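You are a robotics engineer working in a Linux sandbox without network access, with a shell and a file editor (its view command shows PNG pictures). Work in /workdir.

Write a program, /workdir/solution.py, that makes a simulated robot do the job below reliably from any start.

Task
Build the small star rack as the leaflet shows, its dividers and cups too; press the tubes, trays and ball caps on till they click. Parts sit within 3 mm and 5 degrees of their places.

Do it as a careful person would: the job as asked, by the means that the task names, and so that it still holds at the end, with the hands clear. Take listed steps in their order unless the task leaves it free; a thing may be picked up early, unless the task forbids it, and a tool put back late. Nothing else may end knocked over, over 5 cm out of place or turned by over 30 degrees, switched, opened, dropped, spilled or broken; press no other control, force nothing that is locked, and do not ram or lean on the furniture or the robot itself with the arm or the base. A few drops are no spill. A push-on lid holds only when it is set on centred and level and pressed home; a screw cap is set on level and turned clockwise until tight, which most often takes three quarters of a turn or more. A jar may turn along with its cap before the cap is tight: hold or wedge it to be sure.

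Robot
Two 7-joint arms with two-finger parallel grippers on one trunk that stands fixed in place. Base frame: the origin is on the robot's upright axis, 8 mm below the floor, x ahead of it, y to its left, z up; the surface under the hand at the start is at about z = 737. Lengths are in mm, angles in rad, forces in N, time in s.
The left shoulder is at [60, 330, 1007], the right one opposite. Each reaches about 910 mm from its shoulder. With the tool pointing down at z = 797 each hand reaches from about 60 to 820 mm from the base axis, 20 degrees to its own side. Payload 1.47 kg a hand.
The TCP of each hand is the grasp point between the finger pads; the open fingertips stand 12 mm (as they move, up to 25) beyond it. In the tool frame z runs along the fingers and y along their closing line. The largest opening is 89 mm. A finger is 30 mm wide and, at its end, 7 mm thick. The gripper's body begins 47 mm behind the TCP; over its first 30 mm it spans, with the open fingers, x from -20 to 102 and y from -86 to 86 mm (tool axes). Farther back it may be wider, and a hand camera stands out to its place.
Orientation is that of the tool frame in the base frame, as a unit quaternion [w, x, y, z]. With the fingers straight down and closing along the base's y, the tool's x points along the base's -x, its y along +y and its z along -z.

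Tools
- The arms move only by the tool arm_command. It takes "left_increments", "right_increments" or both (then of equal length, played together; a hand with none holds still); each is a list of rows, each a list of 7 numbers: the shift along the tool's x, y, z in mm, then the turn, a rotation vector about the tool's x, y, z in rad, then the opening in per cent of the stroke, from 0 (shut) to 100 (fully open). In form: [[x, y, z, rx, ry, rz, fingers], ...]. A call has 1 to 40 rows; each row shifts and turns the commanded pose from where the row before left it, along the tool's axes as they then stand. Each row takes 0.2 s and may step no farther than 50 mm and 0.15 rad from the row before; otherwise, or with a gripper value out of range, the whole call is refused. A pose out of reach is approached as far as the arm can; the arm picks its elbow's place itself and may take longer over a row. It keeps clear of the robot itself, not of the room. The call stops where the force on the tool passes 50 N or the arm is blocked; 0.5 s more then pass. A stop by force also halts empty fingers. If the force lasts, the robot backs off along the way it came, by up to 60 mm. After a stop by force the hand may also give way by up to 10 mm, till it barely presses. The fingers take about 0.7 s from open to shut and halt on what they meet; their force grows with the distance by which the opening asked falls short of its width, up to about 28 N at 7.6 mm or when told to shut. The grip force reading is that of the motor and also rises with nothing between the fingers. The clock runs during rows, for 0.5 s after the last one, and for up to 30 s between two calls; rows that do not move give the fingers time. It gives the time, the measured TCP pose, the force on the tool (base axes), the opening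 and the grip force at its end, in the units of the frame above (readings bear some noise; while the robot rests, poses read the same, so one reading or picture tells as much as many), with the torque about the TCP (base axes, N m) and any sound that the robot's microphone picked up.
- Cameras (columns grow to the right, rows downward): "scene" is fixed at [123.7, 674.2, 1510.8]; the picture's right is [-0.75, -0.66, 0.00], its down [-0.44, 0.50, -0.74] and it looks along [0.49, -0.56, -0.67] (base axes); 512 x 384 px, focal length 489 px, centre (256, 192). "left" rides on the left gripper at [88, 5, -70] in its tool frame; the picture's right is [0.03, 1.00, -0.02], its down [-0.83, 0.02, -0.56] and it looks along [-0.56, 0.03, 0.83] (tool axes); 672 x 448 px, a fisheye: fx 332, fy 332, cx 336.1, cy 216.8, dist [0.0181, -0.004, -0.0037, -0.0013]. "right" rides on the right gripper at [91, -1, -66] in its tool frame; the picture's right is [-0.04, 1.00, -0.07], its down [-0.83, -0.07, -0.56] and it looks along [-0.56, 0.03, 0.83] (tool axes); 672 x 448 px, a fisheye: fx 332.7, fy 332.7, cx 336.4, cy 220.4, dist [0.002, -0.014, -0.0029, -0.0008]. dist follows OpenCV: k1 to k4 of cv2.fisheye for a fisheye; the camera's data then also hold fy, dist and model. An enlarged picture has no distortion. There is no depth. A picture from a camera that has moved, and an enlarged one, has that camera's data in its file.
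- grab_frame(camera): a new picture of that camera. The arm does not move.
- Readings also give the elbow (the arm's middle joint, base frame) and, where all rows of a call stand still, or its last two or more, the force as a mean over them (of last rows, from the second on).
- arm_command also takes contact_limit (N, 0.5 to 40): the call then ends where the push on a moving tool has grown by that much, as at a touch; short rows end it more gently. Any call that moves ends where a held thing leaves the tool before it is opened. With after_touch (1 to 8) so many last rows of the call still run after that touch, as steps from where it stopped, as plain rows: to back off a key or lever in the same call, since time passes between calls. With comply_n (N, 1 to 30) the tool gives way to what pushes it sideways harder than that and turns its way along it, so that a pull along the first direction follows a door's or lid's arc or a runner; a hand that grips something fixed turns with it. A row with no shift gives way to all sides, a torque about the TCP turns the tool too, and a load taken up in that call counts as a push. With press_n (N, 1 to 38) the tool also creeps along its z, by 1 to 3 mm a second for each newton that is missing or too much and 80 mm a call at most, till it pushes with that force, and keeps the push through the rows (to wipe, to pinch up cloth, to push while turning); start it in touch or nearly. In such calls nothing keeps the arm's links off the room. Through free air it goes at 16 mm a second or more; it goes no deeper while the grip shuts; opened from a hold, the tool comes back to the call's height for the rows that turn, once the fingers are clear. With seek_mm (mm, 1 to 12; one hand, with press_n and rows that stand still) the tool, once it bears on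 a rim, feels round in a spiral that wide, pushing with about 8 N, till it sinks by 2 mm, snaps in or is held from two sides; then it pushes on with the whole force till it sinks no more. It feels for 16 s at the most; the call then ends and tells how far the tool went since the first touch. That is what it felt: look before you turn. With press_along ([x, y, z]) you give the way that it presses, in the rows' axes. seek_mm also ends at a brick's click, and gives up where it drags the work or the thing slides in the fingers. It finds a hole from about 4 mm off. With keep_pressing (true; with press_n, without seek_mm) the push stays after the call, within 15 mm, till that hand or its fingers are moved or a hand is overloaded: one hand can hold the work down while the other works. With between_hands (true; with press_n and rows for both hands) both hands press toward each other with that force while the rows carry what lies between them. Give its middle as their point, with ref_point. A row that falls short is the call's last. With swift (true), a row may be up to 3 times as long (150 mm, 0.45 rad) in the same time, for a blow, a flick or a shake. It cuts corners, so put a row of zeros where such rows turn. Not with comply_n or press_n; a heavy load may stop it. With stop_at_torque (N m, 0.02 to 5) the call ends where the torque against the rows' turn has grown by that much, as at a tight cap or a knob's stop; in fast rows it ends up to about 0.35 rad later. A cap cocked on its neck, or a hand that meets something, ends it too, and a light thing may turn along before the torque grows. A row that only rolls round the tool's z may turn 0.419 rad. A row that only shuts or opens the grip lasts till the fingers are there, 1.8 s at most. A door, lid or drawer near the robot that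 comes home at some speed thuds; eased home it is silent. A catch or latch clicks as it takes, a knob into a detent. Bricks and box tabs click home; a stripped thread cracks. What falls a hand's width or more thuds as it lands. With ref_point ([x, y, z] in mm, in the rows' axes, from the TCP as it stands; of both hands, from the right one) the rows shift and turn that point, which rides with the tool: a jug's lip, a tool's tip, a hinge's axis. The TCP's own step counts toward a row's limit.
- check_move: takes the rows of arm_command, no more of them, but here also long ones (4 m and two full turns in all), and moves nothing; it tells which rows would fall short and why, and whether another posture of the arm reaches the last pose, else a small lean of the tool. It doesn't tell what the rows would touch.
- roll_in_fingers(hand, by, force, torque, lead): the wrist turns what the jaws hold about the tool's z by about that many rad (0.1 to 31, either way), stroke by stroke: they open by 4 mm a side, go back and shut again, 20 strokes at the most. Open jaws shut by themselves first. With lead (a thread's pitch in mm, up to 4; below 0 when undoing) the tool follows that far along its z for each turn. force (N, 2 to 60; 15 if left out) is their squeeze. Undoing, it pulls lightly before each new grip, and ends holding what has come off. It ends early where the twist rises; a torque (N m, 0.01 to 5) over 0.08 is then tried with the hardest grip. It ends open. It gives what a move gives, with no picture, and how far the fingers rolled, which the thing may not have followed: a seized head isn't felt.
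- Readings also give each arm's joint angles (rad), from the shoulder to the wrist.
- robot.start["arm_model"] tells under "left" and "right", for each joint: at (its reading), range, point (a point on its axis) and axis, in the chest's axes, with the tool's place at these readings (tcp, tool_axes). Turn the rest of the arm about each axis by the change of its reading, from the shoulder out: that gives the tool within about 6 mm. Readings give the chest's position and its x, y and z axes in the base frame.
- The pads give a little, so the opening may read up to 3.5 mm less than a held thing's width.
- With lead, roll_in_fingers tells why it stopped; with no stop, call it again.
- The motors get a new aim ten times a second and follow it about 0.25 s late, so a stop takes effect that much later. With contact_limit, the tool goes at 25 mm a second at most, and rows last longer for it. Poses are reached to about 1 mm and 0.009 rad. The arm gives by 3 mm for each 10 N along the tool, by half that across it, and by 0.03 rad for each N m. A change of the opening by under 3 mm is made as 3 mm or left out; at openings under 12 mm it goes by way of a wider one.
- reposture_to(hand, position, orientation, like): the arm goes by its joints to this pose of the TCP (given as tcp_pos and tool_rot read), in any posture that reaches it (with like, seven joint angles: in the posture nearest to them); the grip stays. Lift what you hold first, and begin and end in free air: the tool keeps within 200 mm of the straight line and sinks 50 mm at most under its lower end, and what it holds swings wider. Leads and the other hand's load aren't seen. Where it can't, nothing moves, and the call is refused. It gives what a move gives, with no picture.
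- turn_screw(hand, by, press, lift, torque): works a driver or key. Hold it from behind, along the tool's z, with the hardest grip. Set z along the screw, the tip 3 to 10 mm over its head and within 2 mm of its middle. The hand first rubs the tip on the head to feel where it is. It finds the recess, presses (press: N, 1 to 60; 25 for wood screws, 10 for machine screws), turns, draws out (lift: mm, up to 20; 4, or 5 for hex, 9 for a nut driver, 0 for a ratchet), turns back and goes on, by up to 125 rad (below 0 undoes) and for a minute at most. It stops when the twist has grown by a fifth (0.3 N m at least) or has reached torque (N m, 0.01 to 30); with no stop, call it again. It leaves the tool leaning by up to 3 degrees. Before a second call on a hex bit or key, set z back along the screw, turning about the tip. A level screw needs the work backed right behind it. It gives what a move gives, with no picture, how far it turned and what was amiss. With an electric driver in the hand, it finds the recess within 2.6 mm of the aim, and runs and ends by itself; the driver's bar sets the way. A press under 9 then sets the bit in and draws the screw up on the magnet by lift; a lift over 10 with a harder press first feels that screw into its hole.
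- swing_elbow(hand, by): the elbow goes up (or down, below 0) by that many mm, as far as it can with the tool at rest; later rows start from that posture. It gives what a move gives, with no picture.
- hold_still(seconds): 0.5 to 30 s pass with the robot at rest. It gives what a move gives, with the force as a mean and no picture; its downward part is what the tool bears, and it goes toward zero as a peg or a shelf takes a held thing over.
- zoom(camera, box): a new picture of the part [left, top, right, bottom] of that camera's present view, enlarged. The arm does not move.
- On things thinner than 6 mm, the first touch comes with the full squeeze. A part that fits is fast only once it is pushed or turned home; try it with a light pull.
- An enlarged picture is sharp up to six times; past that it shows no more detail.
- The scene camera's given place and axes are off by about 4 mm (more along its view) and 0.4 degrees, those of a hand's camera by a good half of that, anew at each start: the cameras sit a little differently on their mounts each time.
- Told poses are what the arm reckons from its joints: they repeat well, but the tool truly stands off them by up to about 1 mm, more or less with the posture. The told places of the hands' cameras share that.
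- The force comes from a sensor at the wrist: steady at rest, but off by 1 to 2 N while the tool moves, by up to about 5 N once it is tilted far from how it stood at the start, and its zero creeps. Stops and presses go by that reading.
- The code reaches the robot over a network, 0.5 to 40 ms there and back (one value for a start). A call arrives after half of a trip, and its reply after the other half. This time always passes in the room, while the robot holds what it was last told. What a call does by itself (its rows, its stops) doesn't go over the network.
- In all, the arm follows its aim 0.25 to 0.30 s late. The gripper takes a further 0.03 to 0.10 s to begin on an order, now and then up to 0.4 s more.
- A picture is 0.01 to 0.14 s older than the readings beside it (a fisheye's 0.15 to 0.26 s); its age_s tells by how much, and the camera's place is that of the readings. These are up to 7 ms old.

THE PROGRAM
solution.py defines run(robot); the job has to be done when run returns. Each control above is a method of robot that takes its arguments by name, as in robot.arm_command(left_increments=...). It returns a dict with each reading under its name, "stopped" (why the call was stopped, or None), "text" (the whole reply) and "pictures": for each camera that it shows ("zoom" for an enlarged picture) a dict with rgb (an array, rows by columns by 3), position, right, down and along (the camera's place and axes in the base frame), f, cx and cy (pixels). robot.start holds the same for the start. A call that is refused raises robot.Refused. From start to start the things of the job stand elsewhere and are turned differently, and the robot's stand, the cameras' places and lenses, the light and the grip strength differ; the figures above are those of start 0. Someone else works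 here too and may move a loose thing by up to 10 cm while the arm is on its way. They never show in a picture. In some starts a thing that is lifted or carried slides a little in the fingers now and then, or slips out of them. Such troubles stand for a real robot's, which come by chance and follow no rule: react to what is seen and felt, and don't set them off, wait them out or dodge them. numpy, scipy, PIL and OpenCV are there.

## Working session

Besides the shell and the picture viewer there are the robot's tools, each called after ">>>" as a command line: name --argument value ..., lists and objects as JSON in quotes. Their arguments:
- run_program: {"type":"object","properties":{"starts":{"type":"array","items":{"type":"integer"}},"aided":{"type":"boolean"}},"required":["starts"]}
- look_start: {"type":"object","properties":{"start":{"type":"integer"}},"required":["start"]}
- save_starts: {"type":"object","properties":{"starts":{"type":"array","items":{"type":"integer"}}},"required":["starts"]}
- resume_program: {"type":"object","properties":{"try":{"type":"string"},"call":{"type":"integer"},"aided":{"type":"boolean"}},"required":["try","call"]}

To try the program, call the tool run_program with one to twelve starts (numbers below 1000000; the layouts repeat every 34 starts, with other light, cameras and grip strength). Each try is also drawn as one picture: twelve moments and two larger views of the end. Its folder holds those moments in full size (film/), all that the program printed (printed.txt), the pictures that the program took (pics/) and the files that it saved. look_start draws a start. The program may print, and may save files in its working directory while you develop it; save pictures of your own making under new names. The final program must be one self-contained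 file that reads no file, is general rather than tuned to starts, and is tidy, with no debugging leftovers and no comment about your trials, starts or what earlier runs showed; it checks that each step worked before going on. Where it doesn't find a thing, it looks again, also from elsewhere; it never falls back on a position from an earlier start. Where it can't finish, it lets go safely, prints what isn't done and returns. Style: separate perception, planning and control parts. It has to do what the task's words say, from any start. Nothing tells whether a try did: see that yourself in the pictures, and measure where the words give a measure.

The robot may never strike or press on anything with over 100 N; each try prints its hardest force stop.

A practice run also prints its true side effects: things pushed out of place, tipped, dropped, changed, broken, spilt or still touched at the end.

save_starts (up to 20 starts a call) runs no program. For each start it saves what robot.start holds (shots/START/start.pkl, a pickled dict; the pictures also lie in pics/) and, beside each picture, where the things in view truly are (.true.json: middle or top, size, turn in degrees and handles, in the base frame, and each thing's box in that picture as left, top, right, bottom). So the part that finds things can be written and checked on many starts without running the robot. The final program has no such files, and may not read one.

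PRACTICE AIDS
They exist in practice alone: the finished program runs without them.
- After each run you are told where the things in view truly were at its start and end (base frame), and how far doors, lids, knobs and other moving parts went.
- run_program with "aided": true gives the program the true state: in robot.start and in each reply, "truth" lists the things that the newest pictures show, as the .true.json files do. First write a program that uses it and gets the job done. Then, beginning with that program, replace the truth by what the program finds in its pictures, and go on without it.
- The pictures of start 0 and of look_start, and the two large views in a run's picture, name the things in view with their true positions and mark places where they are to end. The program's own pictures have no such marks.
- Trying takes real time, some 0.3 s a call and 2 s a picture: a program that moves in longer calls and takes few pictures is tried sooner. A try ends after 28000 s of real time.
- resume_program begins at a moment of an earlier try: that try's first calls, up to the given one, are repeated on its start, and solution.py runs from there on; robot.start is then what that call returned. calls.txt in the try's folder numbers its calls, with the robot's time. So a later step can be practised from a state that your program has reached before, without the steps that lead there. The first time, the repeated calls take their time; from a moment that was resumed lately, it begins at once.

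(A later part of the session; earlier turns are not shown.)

View /workdir/tmp/a.png

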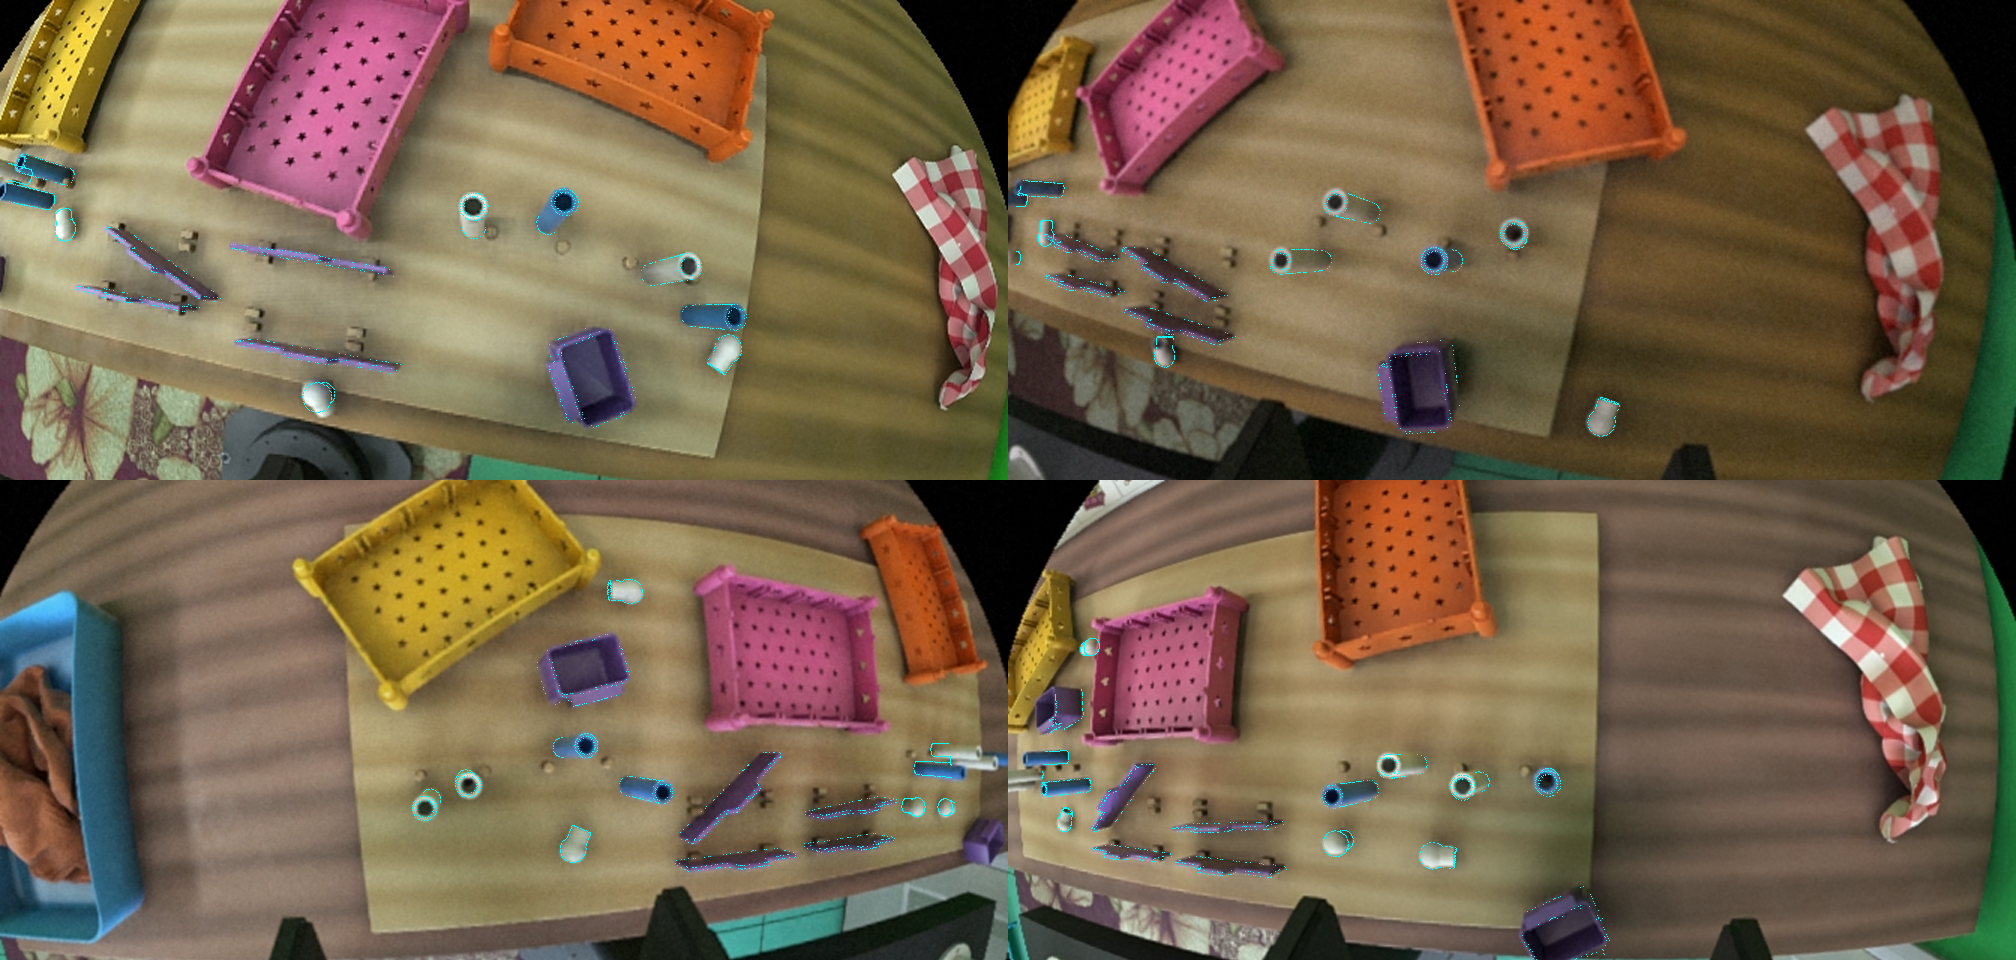

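```bash
cd /workdir; ls -la src dev; wc -l src/*.py
```

```text
dev:
total 108
drwxr-xr-x 2 agent agent 4096 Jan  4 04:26 .
drwxr-xr-x 9 agent agent 4096 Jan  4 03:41 ..
-rw-r--r-- 1 agent agent 2732 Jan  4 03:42 dims2.py
-rw-r--r-- 1 agent agent 2343 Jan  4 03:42 dims3.py
-rw-r--r-- 1 agent agent 1831 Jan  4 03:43 dims4.py
-rw-r--r-- 1 agent agent 1698 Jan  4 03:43 dims5.py
-rw-r--r-- 1 agent agent 2274 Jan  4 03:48 dims6.py
-rw-r--r-- 1 agent agent 3233 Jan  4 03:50 dims7.py
-rw-r--r-- 1 agent agent 2911 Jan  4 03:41 dims_tray.py
-rw-r--r-- 1 agent agent 4455 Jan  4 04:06 dv.py
-rw-r--r-- 1 agent agent 1172 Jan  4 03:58 plan_plot.py
-rw-r--r-- 1 agent agent 1597 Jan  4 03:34 rect.py
-rw-r--r-- 1 agent agent 2057 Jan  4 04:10 t_board.py
-rw-r--r-- 1 agent agent  544 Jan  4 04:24 t_caps.py
-rw-r--r-- 1 agent agent 2532 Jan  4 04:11 t_col.py
-rw-r--r-- 1 agent agent  669 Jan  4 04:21 t_cue.py
-rw-r--r-- 1 agent agent 1130 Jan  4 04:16 t_find.py
-rw-r--r-- 1 agent agent 1052 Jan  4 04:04 t_kin.py
-rw-r--r-- 1 agent agent  702 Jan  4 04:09 t_ortho.py
-rw-r--r-- 1 agent agent  439 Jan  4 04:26 t_show.py
-rw-r--r-- 1 agent agent 1046 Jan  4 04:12 t_white.py
-rw-r--r-- 1 agent agent  747 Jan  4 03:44 x1.py
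-rw-r--r-- 1 agent agent 3441 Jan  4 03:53 x2.py
-rw-r--r-- 1 agent agent 1760 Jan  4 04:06 x3.py
-rw-r--r-- 1 agent agent 3184 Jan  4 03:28 xlib.py
-rw-r--r-- 1 agent agent 3870 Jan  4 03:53 xlib2.py

src:
total 68
drwxr-xr-x 2 agent agent  4096 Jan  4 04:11 .
drwxr-xr-x 9 agent agent  4096 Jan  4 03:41 ..
-rw-r--r-- 1 agent agent  9032 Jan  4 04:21 10_geometry.py
-rw-r--r-- 1 agent agent  7561 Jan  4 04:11 20_models.py
-rw-r--r-- 1 agent agent 12045 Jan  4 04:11 30_fitting.py
-rw-r--r-- 1 agent agent 12828 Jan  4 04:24 35_finding.py
-rw-r--r-- 1 agent agent  5021 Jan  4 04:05 50_kinematics.py
-rw-r--r-- 1 agent agent  3994 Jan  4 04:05 70_arm.py
  227 src/10_geometry.py
  145 src/20_models.py
  228 src/30_fitting.py
  226 src/35_finding.py
   93 src/50_kinematics.py
   87 src/70_arm.py
 1006 total
```

```bash
cd /workdir; cat src/10_geometry.py src/20_models.py
```

```text
import itertools
import math

import cv2
import numpy as np
from scipy import ndimage
from scipy.spatial.transform import Rotation

# ======================================================================================
# GEOMETRY: poses are 4x4 matrices, lengths are in mm, angles in rad
# ======================================================================================

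X, Y, Z = np.eye(3)
DEG = math.pi / 180


def pose(place=(0, 0, 0), axes=None):
    result = np.eye(4)
    result[:3, 3] = place
    if axes is not None:
        result[:3, :3] = axes
    return result


def turn(vector):
    """Rotation matrix of a rotation vector."""
    return cv2.Rodrigues(np.array(vector, float))[0]


def turn_of(axes):
    """Rotation vector of a rotation matrix."""
    return Rotation.from_matrix(axes[:3, :3]).as_rotvec()


def level_pose(x, y, z, yaw=0.0):
    return pose((x, y, z), turn(Z * yaw))


def inverse(t):
    return pose(-t[:3, :3].T @ t[:3, 3], t[:3, :3].T)


def apply(t, points):
    return np.asarray(points, float) @ t[:3, :3].T + t[:3, 3]


def shifted(t, shift):
    return pose(t[:3, 3] + shift, t[:3, :3])


def length(vectors):
    return np.sqrt(np.sum(np.square(vectors), axis=-1))


def unit(vectors):
    vectors = np.asarray(vectors, float)
    return vectors / np.maximum(length(vectors), 1e-9)[..., None]


def angle_between(a, b):
    return math.atan2(length(np.cross(a, b)), float(np.dot(a, b)))


def swing(a, b):
    """The smallest rotation that takes direction a to direction b."""
    axis = np.cross(a, b)
    if length(axis) < 1e-9:
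        axis = np.cross(a, X if abs(a[0]) < 0.9 else Y)
    return turn(unit(axis) * angle_between(a, b))


def yaw_of(t):
    return math.atan2(t[1, 0], t[0, 0])


def tilt_of(t):
    return angle_between(t[:3, 2], Z)


def wrap(angle, period=2 * math.pi):
    return (angle + period / 2) % period - period / 2


def between(a, b, share):
    """The pose that lies a share of the way from a to b."""
    return pose(a[:3, 3] + share * (b[:3, 3] - a[:3, 3]), a[:3, :3] @ turn(share * turn_of(a[:3, :3].T @ b[:3, :3])))


def gap_between(a, b):
    """Distance and angle between two poses."""
    return float(length(a[:3, 3] - b[:3, 3])), float(length(turn_of(a[:3, :3].T @ b[:3, :3])))


def grid(*ranges):
    return np.stack(np.meshgrid(*ranges, indexing="ij"), -1).reshape(-1, len(ranges))


def steps(reach, step):
    """Evenly spaced values from -reach to reach, with 0 among them."""
    count = math.ceil(reach / step - 1e-9)
    return np.linspace(-reach, reach, 2 * count + 1)


class Shape:
    """Solids (boxes, rods and balls) for hiding and clearance, and edges for fitting to pictures."""

    def __init__(self):
        self.frames = np.zeros((0, 4, 4))
        self.halves = np.zeros((0, 3))
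        self.rounds = np.zeros((0, 3), bool)
        self.points = np.zeros((0, 3))
        self.tangents = np.zeros((0, 3))
        self.flanks = []
        self.domes = []

    def solid(self, centre, half, round_axes=(0, 0, 0), axes=None):
        self.frames = np.concatenate([self.frames, [pose(centre, axes)]])
        self.halves = np.vstack([self.halves, half])
        self.rounds = np.vstack([self.rounds, np.array(round_axes, bool)])
        return self

    def box(self, xs, ys, zs):
        spans = np.array([xs, ys, zs], float)
        return self.solid(spans.mean(1), np.abs(spans[:, 1] - spans[:, 0]) / 2)

    def rod(self, x, y, zs, radius, outlined=True):
        if outlined:
            self.flanks.append((np.array([x, y, zs[0]], float), np.array([x, y, zs[1]], float), radius))
        return self.solid((x, y, np.mean(zs)), (radius, radius, abs(zs[1] - zs[0]) / 2), (1, 1, 0))

    def ball(self, centre, radius):
        self.domes.append((np.array(centre, float), radius))
        return self.solid(centre, [radius] * 3, (1, 1, 1))

    def edge(self, corners, closed=False, spacing=1.0):
        corners = np.array(corners, float)
        ends = np.roll(corners, -1, 0) if closed else corners[1:]
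        for a, b in zip(corners, ends):
            count = max(1, round(length(b - a) / spacing))
            shares = (np.arange(count) + 0.5) / count
            self.points = np.vstack([self.points, a + shares[:, None] * (b - a)])
            self.tangents = np.vstack([self.tangents, np.tile(unit(b - a), (count, 1))])
        return self

    def ring(self, x, y, z, radius, count=40):
        angles = np.arange(count) * 2 * math.pi / count
        outward = np.outer(np.cos(angles), X) + np.outer(np.sin(angles), Y)
        self.points = np.vstack([self.points, (x, y, z) + radius * outward])
        self.tangents = np.vstack([self.tangents, np.cross(Z, outward)])
        return self

    def add(self, other, at):
        self.frames = np.concatenate([self.frames, at @ other.frames])
        self.halves = np.vstack([self.halves, other.halves])
        self.rounds = np.vstack([self.rounds, other.rounds])
        self.points = np.vstack([self.points, apply(at, other.points)])
        self.tangents = np.vstack([self.tangents, other.tangents @ at[:3, :3].T])
        self.flanks += [(apply(at, a), apply(at, b), radius) for a, b, radius in other.flanks]
        self.domes += [(apply(at, centre), radius) for centre, radius in other.domes]
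        return self

    def distance(self, points):
        """Signed distance of each point from the nearest solid."""
        local = (points[None] - self.frames[:, None, :3, 3]) @ self.frames[:, :3, :3]
        rounds = self.rounds[:, None]
        radial = length(local * rounds)[..., None] - self.halves[:, None, :1]
        excess = np.where(rounds, np.where(X > 0, radial, -np.inf), np.abs(local) - self.halves[:, None])
        return (length(np.maximum(excess, 0)) + np.minimum(excess.max(-1), 0)).min(0)

    def hides(self, points, eye, grow=-0.12):
        """Whether a solid, grown by that much, lies between each point and the eye."""
        hidden = np.zeros(len(points), bool)
        if not len(self.frames) or not len(points):
            return hidden
        centres = self.frames[:, :3, 3] - eye
        radii = length(self.halves + max(grow, 0))
        along = centres @ unit(points - eye).T
        passes = (along > -radii[:, None]) & (along ** 2 > (np.sum(centres ** 2, 1) - radii ** 2)[:, None])
        solids, rays = np.nonzero(passes)
        frames, rounds = self.frames[solids], self.rounds[solids]
        start = np.einsum("ni,nij->nj", points[rays] - frames[:, :3, 3], frames[:, :3, :3])
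        way = np.einsum("ni,nij->nj", eye - points[rays], frames[:, :3, :3])
        way[np.abs(way) < 1e-9] = 1e-9
        halves = np.maximum(self.halves[solids] + grow, 0.01)
        near, far = (-halves - start) / way, (halves - start) / way
        enter, leave = np.minimum(near, far).max(-1), np.maximum(near, far).min(-1)
        start, way = start * rounds, way * rounds
        a, b = (way * way).sum(-1) + 1e-12, (start * way).sum(-1)
        square = b * b - a * ((start * start).sum(-1) - halves[:, 0] ** 2)
        root = np.sqrt(np.maximum(square, 0))
        enter, leave = np.maximum(enter, (-b - root) / a), np.minimum(leave, (-b + root) / a)
        hidden[rays[(square > 0) & (np.maximum(enter, 0) < np.minimum(leave, 1))]] = True
        return hidden

    def outline(self, eye):
        """Points and tangents of all edges, with the contours of round solids as seen from the eye."""
        points, tangents = [self.points], [self.tangents]
        for a, b, radius in self.flanks:
            axis = unit(b - a)
            across = eye - a - axis * np.dot(eye - a, axis)
            ratio = radius / max(length(across), 1e-9)
            if ratio < 0.9:
                count = max(2, round(length(b - a)))
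                line = a + np.outer((np.arange(count) + 0.5) / count, b - a) + radius * ratio * unit(across)
                side = radius * math.sqrt(1 - ratio ** 2) * np.cross(axis, unit(across))
                points += [line + side, line - side]
                tangents.append(np.tile(axis, (2 * count, 1)))
        for centre, radius in self.domes:
            ratio = min(radius / length(eye - centre), 0.9)
            rim = Shape().ring(0, 0, radius * ratio, radius * math.sqrt(1 - ratio ** 2), 64)
            axes = swing(Z, unit(eye - centre))
            points.append(centre + rim.points @ axes.T)
            tangents.append(rim.tangents @ axes.T)
        return np.vstack(points), np.vstack(tangents)

    def skin(self, spacing):
        """Points spread over the surface of every solid."""
        points = []
        for frame, half, rounds in zip(self.frames, self.halves, self.rounds):
            local = grid(*[np.linspace(-1, 1, max(2 + r, math.ceil(2 * h / spacing) + 1)) for h, r in zip(half, rounds)])
            local = local[np.abs(local).max(1) > 0.999]
            if rounds.any():
                local[:, rounds] = unit(local[:, rounds]) * np.abs(local[:, rounds]).max(1)[:, None]
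            points.append(apply(frame, local * half))
        return np.vstack(points)


# ======================================================================================
# MODELS: the kit and the hand. A part's origin is the middle of its foot, its z points up.
# ======================================================================================

POSTS = np.array([(88.0, 60.0), (-88.0, 60.0), (-88.0, -60.0), (88.0, -60.0)])
PEG, FLOOR_TOP, RIM, TRAY_HEIGHT = 12.0, 16.0, 48.0, 60.0
SLOT_PITCH, RIB_TOP = 40.0, 44.0
TUBE_LENGTH, TUBE_RADIUS = 70.0, 8.0
TIER = RIM + TUBE_LENGTH - PEG
BALL_HEIGHT, BALL_RADIUS, SLEEVE_RADIUS = 17.5, 10.5, 8.35
DIVIDER_HEIGHT = 43.0
CUP_HEIGHT, HOOK_GAP_X, HOOK_UNDERSIDE, HOOK_LIP = 46.0, -21.5, 43.0, 31.0
BOARD_HALF, BOARD_THICKNESS, BOARD_GUESS = np.array((175.0, 400.0)), 8.0, 737.0
STROKE = 88.8


def star(centre, across, up, outer, inner):
    return [centre + (inner if k % 2 else outer) * (math.sin(k * math.pi / 5) * across + math.cos(k * math.pi / 5) * up)
            for k in range(10)]


def rounded_rectangle(a, b, radius, centre=(0, 0, 0), first=X, second=Y):
    """Corners of a rounded rectangle with half sides a and b, starting on the side of +first."""
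    corners = []
    for k, (u, v) in enumerate(((1, 1), (-1, 1), (-1, -1), (1, -1))):
        for angle in np.linspace(k, k + 1, 4) * math.pi / 2:
            corners.append(centre + (u * (a - radius) + radius * math.cos(angle)) * first
                           + (v * (b - radius) + radius * math.sin(angle)) * second)
    return corners


def tray_shape():
    shape = Shape().box((-88, 88), (-60, 60), (PEG, FLOOR_TOP))
    for x, y in POSTS:
        shape.rod(x, y, (PEG, RIM), 8).rod(x, y, (RIM, 58.5), 5).rod(x, y, (1.5, PEG), 5).rod(x, y, (0, TRAY_HEIGHT), 3.5, False)
        for z, radius in ((1.5, 5), (PEG, 8), (RIM, 8), (58.5, 5), (TRAY_HEIGHT, 3.5)):
            shape.ring(x, y, z, radius)
    for side in (-1, 1):
        shape.box((-88, 88), (side * 58.5, side * 61.5), (PEG, RIM)).box((side * 86.5, side * 89.5), (-60, 60), (PEG, RIM))
        for out, z in ((-1.5, FLOOR_TOP), (-1.5, RIM), (1.5, RIM), (1.5, PEG)):
            shape.edge([(-80, side * (60 + out), z), (80, side * (60 + out), z)])
            shape.edge([(side * (88 + out), -52, z), (side * (88 + out), 52, z)])
        for out in (-1.5, 1.5):
            for x in (-60, -20, 20, 60):
                shape.edge(star(np.array((x, side * (60 + out), 32)), X, Z, 7.7, 3.3), True, 2.5)
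            for y in (-33, 0, 33):
                shape.edge(star(np.array((side * (88 + out), y, 32)), Y, Z, 7.7, 3.3), True, 2.5)
        for x in (-SLOT_PITCH, 0, SLOT_PITCH):
            shape.box((x - 4.9, x + 4.9), (side * 53.5, side * 58.5), (FLOOR_TOP, RIB_TOP))
        for y in (-24.5, 24.5):
            shape.box((side * 86.5, side * 89.5), (y - 2.5, y + 2.5), (RIM, RIM + 4))
    for row in range(6):
        for column in range(7 - row % 2):
            centre = np.array((20 * (column - 3 + row % 2 / 2), 17.5 * (row - 2.5), FLOOR_TOP))
            shape.edge(star(centre, X, Y, 5.2, 2.0), True, 1.8)
    return shape


def tube_shape():
    shape = Shape().rod(0, 0, (0, TUBE_LENGTH), TUBE_RADIUS)
    for z in (0, TUBE_LENGTH):
        shape.ring(0, 0, z, TUBE_RADIUS, 50).ring(0, 0, z, 6.1, 24).ring(0, 0, z + (0.1 if z == 0 else -0.1), 5.5, 16)
    return shape


def cap_shape():
    shape = Shape().rod(0, 0, (0, 12), SLEEVE_RADIUS).ball((0, 0, BALL_HEIGHT), BALL_RADIUS)
    return shape.ring(0, 0, 0, SLEEVE_RADIUS, 50).ring(0, 0, 0, 6.1, 24)


def divider_shape():
    half = [(56.5, 0), (57.9, 2), (57.9, 30), (20, 30), (15, DIVIDER_HEIGHT)]
    contour = half + [(-y, z) for y, z in half[::-1]]
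    shape = Shape().box((-1.55, 1.55), (-57.9, 57.9), (0, 30)).box((-1.55, 1.55), (-15, 15), (30, DIVIDER_HEIGHT))
    shape.box((-1.55, 1.55), (-17.5, 17.5), (30, 36.5))
    for x in (-1.55, 1.55):
        shape.edge([(x, y, z) for y, z in contour], True)
    for y, z in contour:
        shape.edge([(-1.55, y, z), (1.55, y, z)])
    return shape


def cup_shape():
    """The hook is on the side of -x."""
    shape = Shape().box((-17.2, 17.2), (-26.3, 26.3), (0, 2))
    shape.edge(rounded_rectangle(19, 28, 5, Z * 45.3), True).edge(rounded_rectangle(17.2, 26.3, 3.5, Z * 45.5), True)
    shape.edge(rounded_rectangle(19, 28, 5, Z * 1.2), True)
    for side in (-1, 1):
        shape.box((side * 17.2, side * 19), (-24, 24), (0, 45.5)).box((-15, 15), (side * 26.3, side * 28), (0, 45.5))
        shape.edge([(-24, side * 20, HOOK_LIP), (-24, side * 20, HOOK_UNDERSIDE), (-19.5, side * 20, HOOK_UNDERSIDE)])
        for end in (-1, 1):
            shape.solid((side * 16.8, end * 25.8, 22.75), (0.9, 2.6, 22.75), axes=turn(Z * side * end * math.pi / 4))
    shape.box((-26.6, -19), (-20, 20), (HOOK_UNDERSIDE, 45.5)).box((-26, -24), (-20, 20), (HOOK_LIP, HOOK_UNDERSIDE))
    shape.edge([(-20, -20, 45.5), (-26.6, -20, 45.5), (-26.6, 20, 45.5), (-20, 20, 45.5)])
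    return shape.edge([(-26, -20, 43), (-26, -20, HOOK_LIP), (-26, 20, HOOK_LIP), (-26, 20, 43)])


def board_shape():
    """The board that the kit lies on; its origin is the middle of its top."""
    a, b = BOARD_HALF
    shape = Shape().box((-a, a), (-b, b), (-BOARD_THICKNESS, 0))
    return shape.edge([(a, b, 0), (-a, b, 0), (-a, -b, 0), (a, -b, 0)], True, 5.0)


SHAPES = {"tray": tray_shape(), "tube": tube_shape(), "cap": cap_shape(), "divider": divider_shape(), "cup": cup_shape()}
BOARD = board_shape()


def fingertip(opening):
    """How far the fingertips stand beyond the TCP at an opening; they swing on 55 mm links."""
    return math.sqrt(55 ** 2 - (35.47 - (STROKE - opening) / 2) ** 2) - 30.04


def finger_shape(opening):
    """Both finger plates with their pads, in the tool frame."""
    shape, tip = Shape(), fingertip(opening)
    for side in (-1, 1):
        face, inner, outer = (side * (opening / 2 + depth) for depth in (0.0, 2.0, 7.0))
        shape.edge(rounded_rectangle(14.55, 20.4, 2.9, np.array((0, face, tip - 21.8)), X, Z), True)
        shape.box((-14.5, 14.5), (face, inner), (tip - 39.3, tip - 4.3)).box((-11.6, 11.6), (face, inner), (tip - 42.2, tip - 1.4))
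        for y in (inner, outer):
            nose = rounded_rectangle(15.9, 21, 4, np.array((0, y, tip - 21)), X, Z)[:8]
            shape.edge([(15.9, y, tip - 40)] + nose + [(-15.9, y, tip - 40)])
        shape.box((-15.9, 15.9), (inner, outer), (tip - 42, tip - 4)).box((-11.9, 11.9), (inner, outer), (tip - 4, tip))
        shape.box((-9.5, 9.5), (outer, side * (opening / 2 + 13.5)), (tip - 44, tip - 10))
        shape.flanks.append((np.array((11.9, inner, tip - 4)), np.array((11.9, outer, tip - 4)), 4.0))
    return shape


def hand_shape(opening, mount):
    """The whole hand as solids in the tool frame; mount is the pose of its camera there."""
    shape, tip = finger_shape(opening), fingertip(opening)
    elbow = np.array((44 + 0.42 * opening, -43 - 0.25 * opening))
    for side in (-1, 1):
        knuckle = np.array((opening / 2 + 11, tip - 44))
        span = elbow - knuckle
        centre = (knuckle + elbow) / 2
        shape.solid((0, side * centre[0], centre[1]), (14, length(span) / 2 + 9, 10),
                    axes=turn(X * side * math.atan2(span[1], span[0])))
    shape.box((-27, 27), (-52, 52), (-80, -47)).box((-35, 35), (-52, 52), (-148, -80)).box((-57, -34), (-18, 18), (-119, -77))
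    shape.rod(0, 0, (-185, -148), 42, False).box((-12, 12), (-54, 54), (-175, -152))
    shape.solid(apply(mount, (0, 0, -14)), (13, 13, 12), axes=mount[:3, :3])
    return shape.solid((60, mount[1, 3], -103), (34, 6, 6), axes=turn(Y * -32 * DEG))
```

```bash
cd /workdir; cat src/30_fitting.py src/50_kinematics.py
```

```text
# ======================================================================================
# PERCEPTION: pictures, and the fitting of a shape's edges to them
# ======================================================================================

class View:
    """One picture with its camera; blockers are shapes in the base frame that may hide things in it."""

    def __init__(self, picture, correction=None):
        self.rgb = np.asarray(picture["rgb"])
        axes = np.stack([picture["right"], picture["down"], picture["along"]], 1)
        self.told = pose(picture["position"], Rotation.from_matrix(axes).as_matrix())
        self.camera = self.told if correction is None else self.told @ correction
        self.focal = np.array([picture["f"], picture.get("fy", picture["f"])], float)
        self.centre = np.array([picture["cx"], picture["cy"]], float) - 0.5
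        self.lens = np.array(picture["dist"], float) if picture.get("model") == "fisheye" else None
        self.size = np.array(self.rgb.shape[1::-1])
        self.blockers = Shape()
        self.tones = cv2.GaussianBlur(np.sqrt(self.rgb.astype(np.float32) + 8), (0, 0), 0.7)
        self._field = self._open = None

    @property
    def eye(self):
        return self.camera[:3, 3]

    def _stretch(self, angle):
        square = angle * angle
        return 1 + square * (self.lens[0] + square * (self.lens[1] + square * (self.lens[2] + square * self.lens[3])))

    def project(self, points):
        local = (points - self.eye) @ self.camera[:3, :3]
        if self.lens is None:
            return local[..., :2] / np.maximum(local[..., 2:], 1e-3) * self.focal + self.centre
        radius = np.maximum(length(local[..., :2]), 1e-9)
        angle = np.arctan2(radius, local[..., 2])
        scale = angle * self._stretch(np.minimum(angle, 1.2)) / radius
        return local[..., :2] * scale[..., None] * self.focal + self.centre

    def rays(self, pixels):
        flat = (np.asarray(pixels, float) - self.centre) / self.focal
        depth = np.ones(flat.shape[:-1])
        if self.lens is not None:
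            angle = radius = np.maximum(length(flat), 1e-9)
            for _ in range(4):
                angle = radius / self._stretch(angle)
            depth = radius / np.tan(angle)
        return unit(np.concatenate([flat, depth[..., None]], -1)) @ self.camera[:3, :3].T

    def holds(self, pixels, margin=2):
        inside = ((pixels >= margin) & (pixels <= self.size - 1 - margin)).all(-1)
        if self.lens is not None:
            inside &= length((pixels - self.centre) / self.focal) < 1.0
        return inside

    def shows(self, points):
        """Whether each point is in the picture and not behind a blocker."""
        return self.holds(self.project(points)) & ~self.blockers.hides(points, self.eye, 1.0)

    def open_pixels(self):
        """1 where the picture shows the room and not a blocker, else 0."""
        if self._open is None:
            pixels = grid(np.arange(2, self.size[1], 4), np.arange(2, self.size[0], 4))[:, ::-1]
            free = self.holds(pixels) & ~self.blockers.hides(self.eye + 200 * self.rays(pixels), self.eye, 1.5)
            free = cv2.erode(free.reshape(-1, (self.size[0] + 1) // 4).astype(np.float32), np.ones((3, 3)))
            self._open = cv2.resize(free, tuple(self.size))
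        return self._open

    def scale(self, point):
        """Pixels per mm at a point."""
        return float(self.focal[0] / max(length(point - self.eye), 1.0))

    def slopes(self, points):
        """How the pixel of each point moves with the point: points by 2 by 3."""
        return np.stack([self.project(points + 0.05 * a) - self.project(points - 0.05 * a) for a in (X, Y, Z)], -1) * 10

    def field(self):
        """Edge direction at each pixel as a complex number of twice the angle, saturating at length 1."""
        if self._field is None:
            across, down = (cv2.Sobel(self.tones, cv2.CV_32F, 1 - k, k, scale=0.125) for k in (0, 1))
            xx, yy, xy = (across * across).sum(-1), (down * down).sum(-1), (across * down).sum(-1)
            self._field = np.stack([xx - yy, 2 * xy], -1) / (xx + yy + 0.25 ** 2)[..., None]
        return self._field


def sample(image, pixels, mode=cv2.INTER_LINEAR):
    """Image values at an array of pixels of any shape."""
    flat = np.ascontiguousarray(pixels, np.float32).reshape(-1, 2)
    padded = np.zeros((len(flat) // 1024 + 1, 1024, 2), np.float32)
    padded.reshape(-1, 2)[:len(flat)] = flat
    values = cv2.remap(image, padded, None, mode, borderMode=cv2.BORDER_REPLICATE)
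    return values.reshape(-1, *image.shape[2:])[:len(flat)].reshape(pixels.shape[:-1] + image.shape[2:])


def visible_edges(shape, at, view, most):
    """Up to so many edge points of a shape that a view shows, with their tangents, in the shape's frame."""
    eye = apply(inverse(at), view.eye)
    points, tangents = shape.outline(eye)
    facing = length(np.cross(unit(points - eye), tangents)) > 0.3
    chosen = np.flatnonzero(view.holds(view.project(apply(at, points)), 5) & facing)
    chosen = np.random.default_rng(0).permutation(chosen)[:2 * most]
    chosen = chosen[~shape.hides(points[chosen], eye)]
    chosen = chosen[~view.blockers.hides(apply(at, points[chosen]), view.eye, 1.0)][:most]
    return points[chosen], tangents[chosen]


def edge_geometry(view, points, tangents):
    """Pixels of edge points, their normals in the picture, and the points' slopes."""
    slopes = view.slopes(points)
    along = unit((slopes @ tangents[..., None])[..., 0])
    return view.project(points), along[:, ::-1] * (1, -1), slopes


def find_edges(view, pixels, normals, reach):
    """Offset along each normal to the likeliest edge within reach (px), and how clear that edge is (0 to 1)."""
    offsets = np.arange(-math.ceil(2 * reach) - 2, math.ceil(2 * reach) + 3) * 0.5
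    line = pixels[:, None] + offsets[:, None] * normals[:, None]
    aside = (normals[:, ::-1] * (1, -1))[:, None]
    profile = sum(sample(view.tones, line + k * aside, cv2.INTER_CUBIC) for k in (-1, 0, 1)) / 3
    strength = length(profile[:, 2:] - profile[:, :-2])
    before, middle, after = strength[:, :-2], strength[:, 1:-1], strength[:, 2:]
    offsets = offsets[2:-2]
    merit = np.sqrt(middle) * np.exp(-(offsets / reach) ** 2) * ((middle >= before) & (middle > after))
    rows, best = np.arange(len(pixels)), merit.argmax(1)
    before, middle, after = before[rows, best], middle[rows, best], after[rows, best]
    fine = 0.25 * (before - after) / np.minimum(before - 2 * middle + after, -1e-6)
    clear = middle ** 2 / (middle ** 2 + 0.25 ** 2) * (merit[rows, best] > 0)
    return offsets[best] + np.clip(fine, -0.25, 0.25), clear


class Freedom:
    """The ways a pose may be wrong: shifts along and turns about the axes of a frame, with their likely sizes."""

    def __init__(self, frame, shifts, turns):
        self.frame = frame
        self.sizes = np.maximum(np.r_[shifts, np.multiply(turns, DEG)], 1e-6)

    def motion(self, change):
        return self.frame @ pose(change[:3], turn(change[3:])) @ inverse(self.frame)

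    def slopes(self, points):
        """How points move with each of the six changes: points by 3 by 6."""
        axes = self.frame[:3, :3]
        turns = np.stack([np.cross(axis, points - self.frame[:3, 3]) for axis in axes.T], -1)
        return np.concatenate([np.broadcast_to(axes, turns.shape), turns], -1)


class Fit:
    """A fitted pose; support is the share of the visible edge points that lie on an edge of the pictures."""

    def __init__(self, at, support=0.0, count=0):
        self.at, self.support, self.count = at, support, count


def search_pose(shape, at, views, frame, shifts, turns, step=1.0):
    """The best of a grid of poses around a guess; shifts (mm) and turns (degrees) give the grid's reach."""
    freedom = Freedom(frame, shifts, turns)
    seen = [(view, *visible_edges(shape, at, view, 300)) for view in views]
    seen = [(view, apply(at, points), tangents @ at[:3, :3].T) for view, points, tangents in seen if len(points) > 5]
    if not seen:
        return at
    levers = np.sqrt(np.mean(np.sum(freedom.slopes(np.vstack([s[1] for s in seen])) ** 2, 1), 0))
    reaches = np.r_[shifts, np.multiply(turns, DEG)]
    changes = grid(*[steps(reach, step / max(lever, 1e-3)) for reach, lever in zip(reaches, levers)])
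    score = np.zeros(len(changes))
    for view, points, tangents in seen:
        pixels, normals, slopes = edge_geometry(view, points, tangents)
        moves = (slopes @ freedom.slopes(points)).reshape(-1, 6).astype(np.float32)
        field = cv2.GaussianBlur(view.field(), (0, 0), max(0.5, 0.45 * step * view.scale(points.mean(0))))
        wanted = np.stack([normals[:, 0] ** 2 - normals[:, 1] ** 2, 2 * normals[:, 0] * normals[:, 1]], -1).astype(np.float32)
        for first in range(0, len(changes), 4000):
            batch = changes[first:first + 4000].astype(np.float32)
            moved = (batch @ moves.T).reshape(len(batch), -1, 2) + pixels.astype(np.float32)
            score[first:first + 4000] += sample(field, moved).reshape(len(batch), -1) @ wanted.ravel()
    score *= 1 - 0.03 * np.sum((changes / freedom.sizes) ** 2, 1)
    return freedom.motion(changes[score.argmax()]) @ at


def edge_terms(view, points, tangents, reach):
    """For edge points in the base frame: offsets (px) to the picture's edges, their weights, and their slopes."""
    pixels, normals, slopes = edge_geometry(view, points, tangents)
    reach = max(1.5, reach * view.scale(points.mean(0)))
    offsets, clear = find_edges(view, pixels, normals, reach)
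    return offsets, clear / (1 + (offsets / (0.4 * reach)) ** 2), (normals[:, None] @ slopes)[:, 0]


def edge_support(shape, at, views, most=500):
    """A Fit that tells how much of the shape's outline the views confirm at this pose."""
    votes = []
    for view in views:
        points, tangents = visible_edges(shape, at, view, most)
        if len(points):
            points = apply(at, points)
            pixels, normals, _ = edge_geometry(view, points, tangents @ at[:3, :3].T)
            reach = max(1.0, 0.35 * view.scale(points.mean(0)))
            offsets, clear = find_edges(view, pixels, normals, 1.5 * reach)
            votes += list(clear * (np.abs(offsets) < reach))
    return Fit(at, float(np.mean(votes)) if votes else 0.0, len(votes))


def refine_pose(shape, at, views, freedom, prior=None, reaches=(1.5, 1.0, 0.6, 0.4), most=700):
    """Fits a shape's edges to the views, from a pose that is right to about the first reach (mm)."""
    prior = at if prior is None else prior
    offset = inverse(freedom.frame) @ at @ inverse(prior) @ freedom.frame
    change = np.r_[offset[:3, 3], turn_of(offset)]
    for reach in reaches:
        seen = [(view, *visible_edges(shape, at, view, most)) for view in views]
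        for _ in range(2):
            normal = np.diag(freedom.sizes ** -2.0)
            pull = -normal @ change
            for view, points, tangents in seen:
                if len(points) > 3:
                    points = apply(at, points)
                    offsets, weights, slopes = edge_terms(view, points, tangents @ at[:3, :3].T, reach)
                    rows = (slopes[:, None] @ freedom.slopes(points))[:, 0]
                    normal = normal + rows.T @ (rows * weights[:, None])
                    pull = pull + rows.T @ (weights * offsets)
            change = change + np.linalg.solve(normal, pull)
            at = freedom.motion(change) @ prior
    return edge_support(shape, at, views)


def calibrate_mount(view, mount, opening):
    """The true pose of a hand's camera in the tool frame, from where its picture shows the fingers."""
    view.camera, fingers = mount, finger_shape(opening)
    found = search_pose(fingers, np.eye(4), [view], mount, (5, 5, 11), (0, 0, 0), 0.6)
    fit = refine_pose(fingers, found, [view], Freedom(mount, [2, 2, 4], [0.15] * 3), np.eye(4), (0.8, 0.6, 0.4))
    return inverse(fit.at) @ mount if fit.support > 0.5 else mount


# ======================================================================================
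# PLANNING: what an arm can reach
# ======================================================================================

DOWN = np.diag([-1.0, 1.0, -1.0])


def tool_axes(way, spin):
    """Axes of a tool that points along a way; with the way straight down, spin 0 has its camera toward the robot."""
    return swing(-Z, unit(way)) @ turn(Z * spin) @ DOWN


def spin_of(tool):
    return yaw_of(swing(tool[:3, 2], -Z) @ tool[:3, :3] @ DOWN)


def many_turns(axis, angles):
    cross = np.cross(np.eye(3), axis)
    return np.eye(3) + np.sin(angles)[:, None, None] * cross + (1 - np.cos(angles))[:, None, None] * (cross @ cross)


class Chain:
    """An arm's joints. It is solved for many poses at once, always in the posture with the elbow on top."""

    def __init__(self, start, side):
        model = start["arm_model"][side]
        chest = pose(start["chest position"], np.transpose(start["chest axes"]))
        self.points = apply(chest, model["point"])
        self.axes = unit(np.array(model["axis"]) @ chest[:3, :3].T)
        self.zero, self.limits = np.array(model["at"]), np.array(model["range"])
        self.tool = chest @ pose(model["tcp"], np.transpose(model["tool_axes"]))
        self.shoulder = self.points[0]
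        self.span = length(self.points[3] - self.points[1]) + length(self.points[4] - self.points[3])
        self.handed = -np.sign(self.axes[0, 2])

    def forward(self, joints):
        """Tool poses, and a point on the axis and the axis of each joint."""
        motion = np.tile(np.eye(4), (len(joints), 1, 1))
        points, axes = np.empty((2, len(joints), 7, 3))
        for k, (point, axis) in enumerate(zip(self.points, self.axes)):
            points[:, k], axes[:, k] = motion[:, :3, :3] @ point + motion[:, :3, 3], motion[:, :3, :3] @ axis
            step = np.tile(np.eye(4), (len(joints), 1, 1))
            step[:, :3, :3] = many_turns(axis, joints[:, k] - self.zero[k])
            step[:, :3, 3] = point - step[:, :3, :3] @ point
            motion = motion @ step
        return motion @ self.tool, points, axes

    def bearing(self, tools):
        """Direction from the shoulder to the flange, seen from above."""
        way = tools[..., :3, 3] - 150 * tools[..., :3, 2] - self.shoulder
        return np.arctan2(way[..., 1], way[..., 0])

    def solve(self, tools):
        """Joint angles for tool poses, and by how much (about in mm) they miss them."""
        joints = np.tile([0, 0.3, 0, 1.8, 0, 1.2, 0], (len(tools), 1))
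        joints[:, 0] = -self.handed * self.bearing(tools)
        free = np.array([1, 1, 0, 1, 1, 1, 1])
        for round_ in range(24):
            reached, points, axes = self.forward(joints)
            if round_ < 2:
                across, along = (np.sum(tools[:, :3, 0] * reached[:, :3, k], 1) for k in (1, 0))
                joints[:, 6] += np.arctan2(across, along) * np.sum(axes[:, 6] * reached[:, :3, 2], 1)
                continue
            twist = Rotation.from_matrix(tools[:, :3, :3] @ reached[:, :3, :3].transpose(0, 2, 1)).as_rotvec()
            miss = np.hstack([tools[:, :3, 3] - reached[:, :3, 3], 250 * twist])
            slopes = np.concatenate([np.cross(axes, reached[:, None, :3, 3] - points), 250 * axes], 2) * free[:, None]
            normal = slopes @ slopes.transpose(0, 2, 1) + 15.0 ** 2 * np.eye(7)
            change = np.linalg.solve(normal, slopes @ miss[..., None])[..., 0]
            joints += change / np.maximum(np.abs(change).max(1, keepdims=True) / 0.4, 1)
            joints[:, 3] = np.maximum(joints[:, 3], 0.5)
        joints[:, 6] = wrap(joints[:, 6])
        return joints, length(miss)

    def strain(self, tools):
        """A cost for each tool pose, infinite out of reach, and points along the wrist and the forearm."""
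        joints, miss = self.solve(tools)
        points = self.forward(joints)[1]
        stretch = length(points[:, 4] - self.shoulder) / self.span
        room = np.minimum(joints - self.limits[:, 0], self.limits[:, 1] - joints).min(1)
        cost = (np.maximum(stretch - 0.86, 0) / 0.08) ** 2 + (np.maximum(0.42 - stretch, 0) / 0.05) ** 2
        cost += (np.maximum(0.6 - room, 0) / 0.35) ** 2 + (joints[:, 4] / 1.2) ** 2 + (np.maximum(joints[:, 5] - 1.9, 0) / 0.4) ** 2
        cost += (np.maximum(0.55 - joints[:, 5], 0) / 0.25) ** 2
        cost[(miss > 1) | (stretch > 0.98) | (room < 0.12) | (joints[:, 5] < 0.15) | (np.abs(joints[:, 4]) > 2)] = np.inf
        wrist, elbow = points[:, 4], points[:, 3]
        knuckle = tools[:, :3, 3] - 245 * tools[:, :3, 2]
        return cost, np.stack([knuckle, wrist] + [wrist + share * (elbow - wrist) for share in (0.25, 0.5, 0.75)], 1)

    def winding(self, tool, last_joint):
        """The tool's spin, counted so that it changes without a jump over the last joint's whole range."""
        guess = self.bearing(tool) + self.handed * last_joint + math.pi
        return guess + wrap(spin_of(tool) - guess)
```

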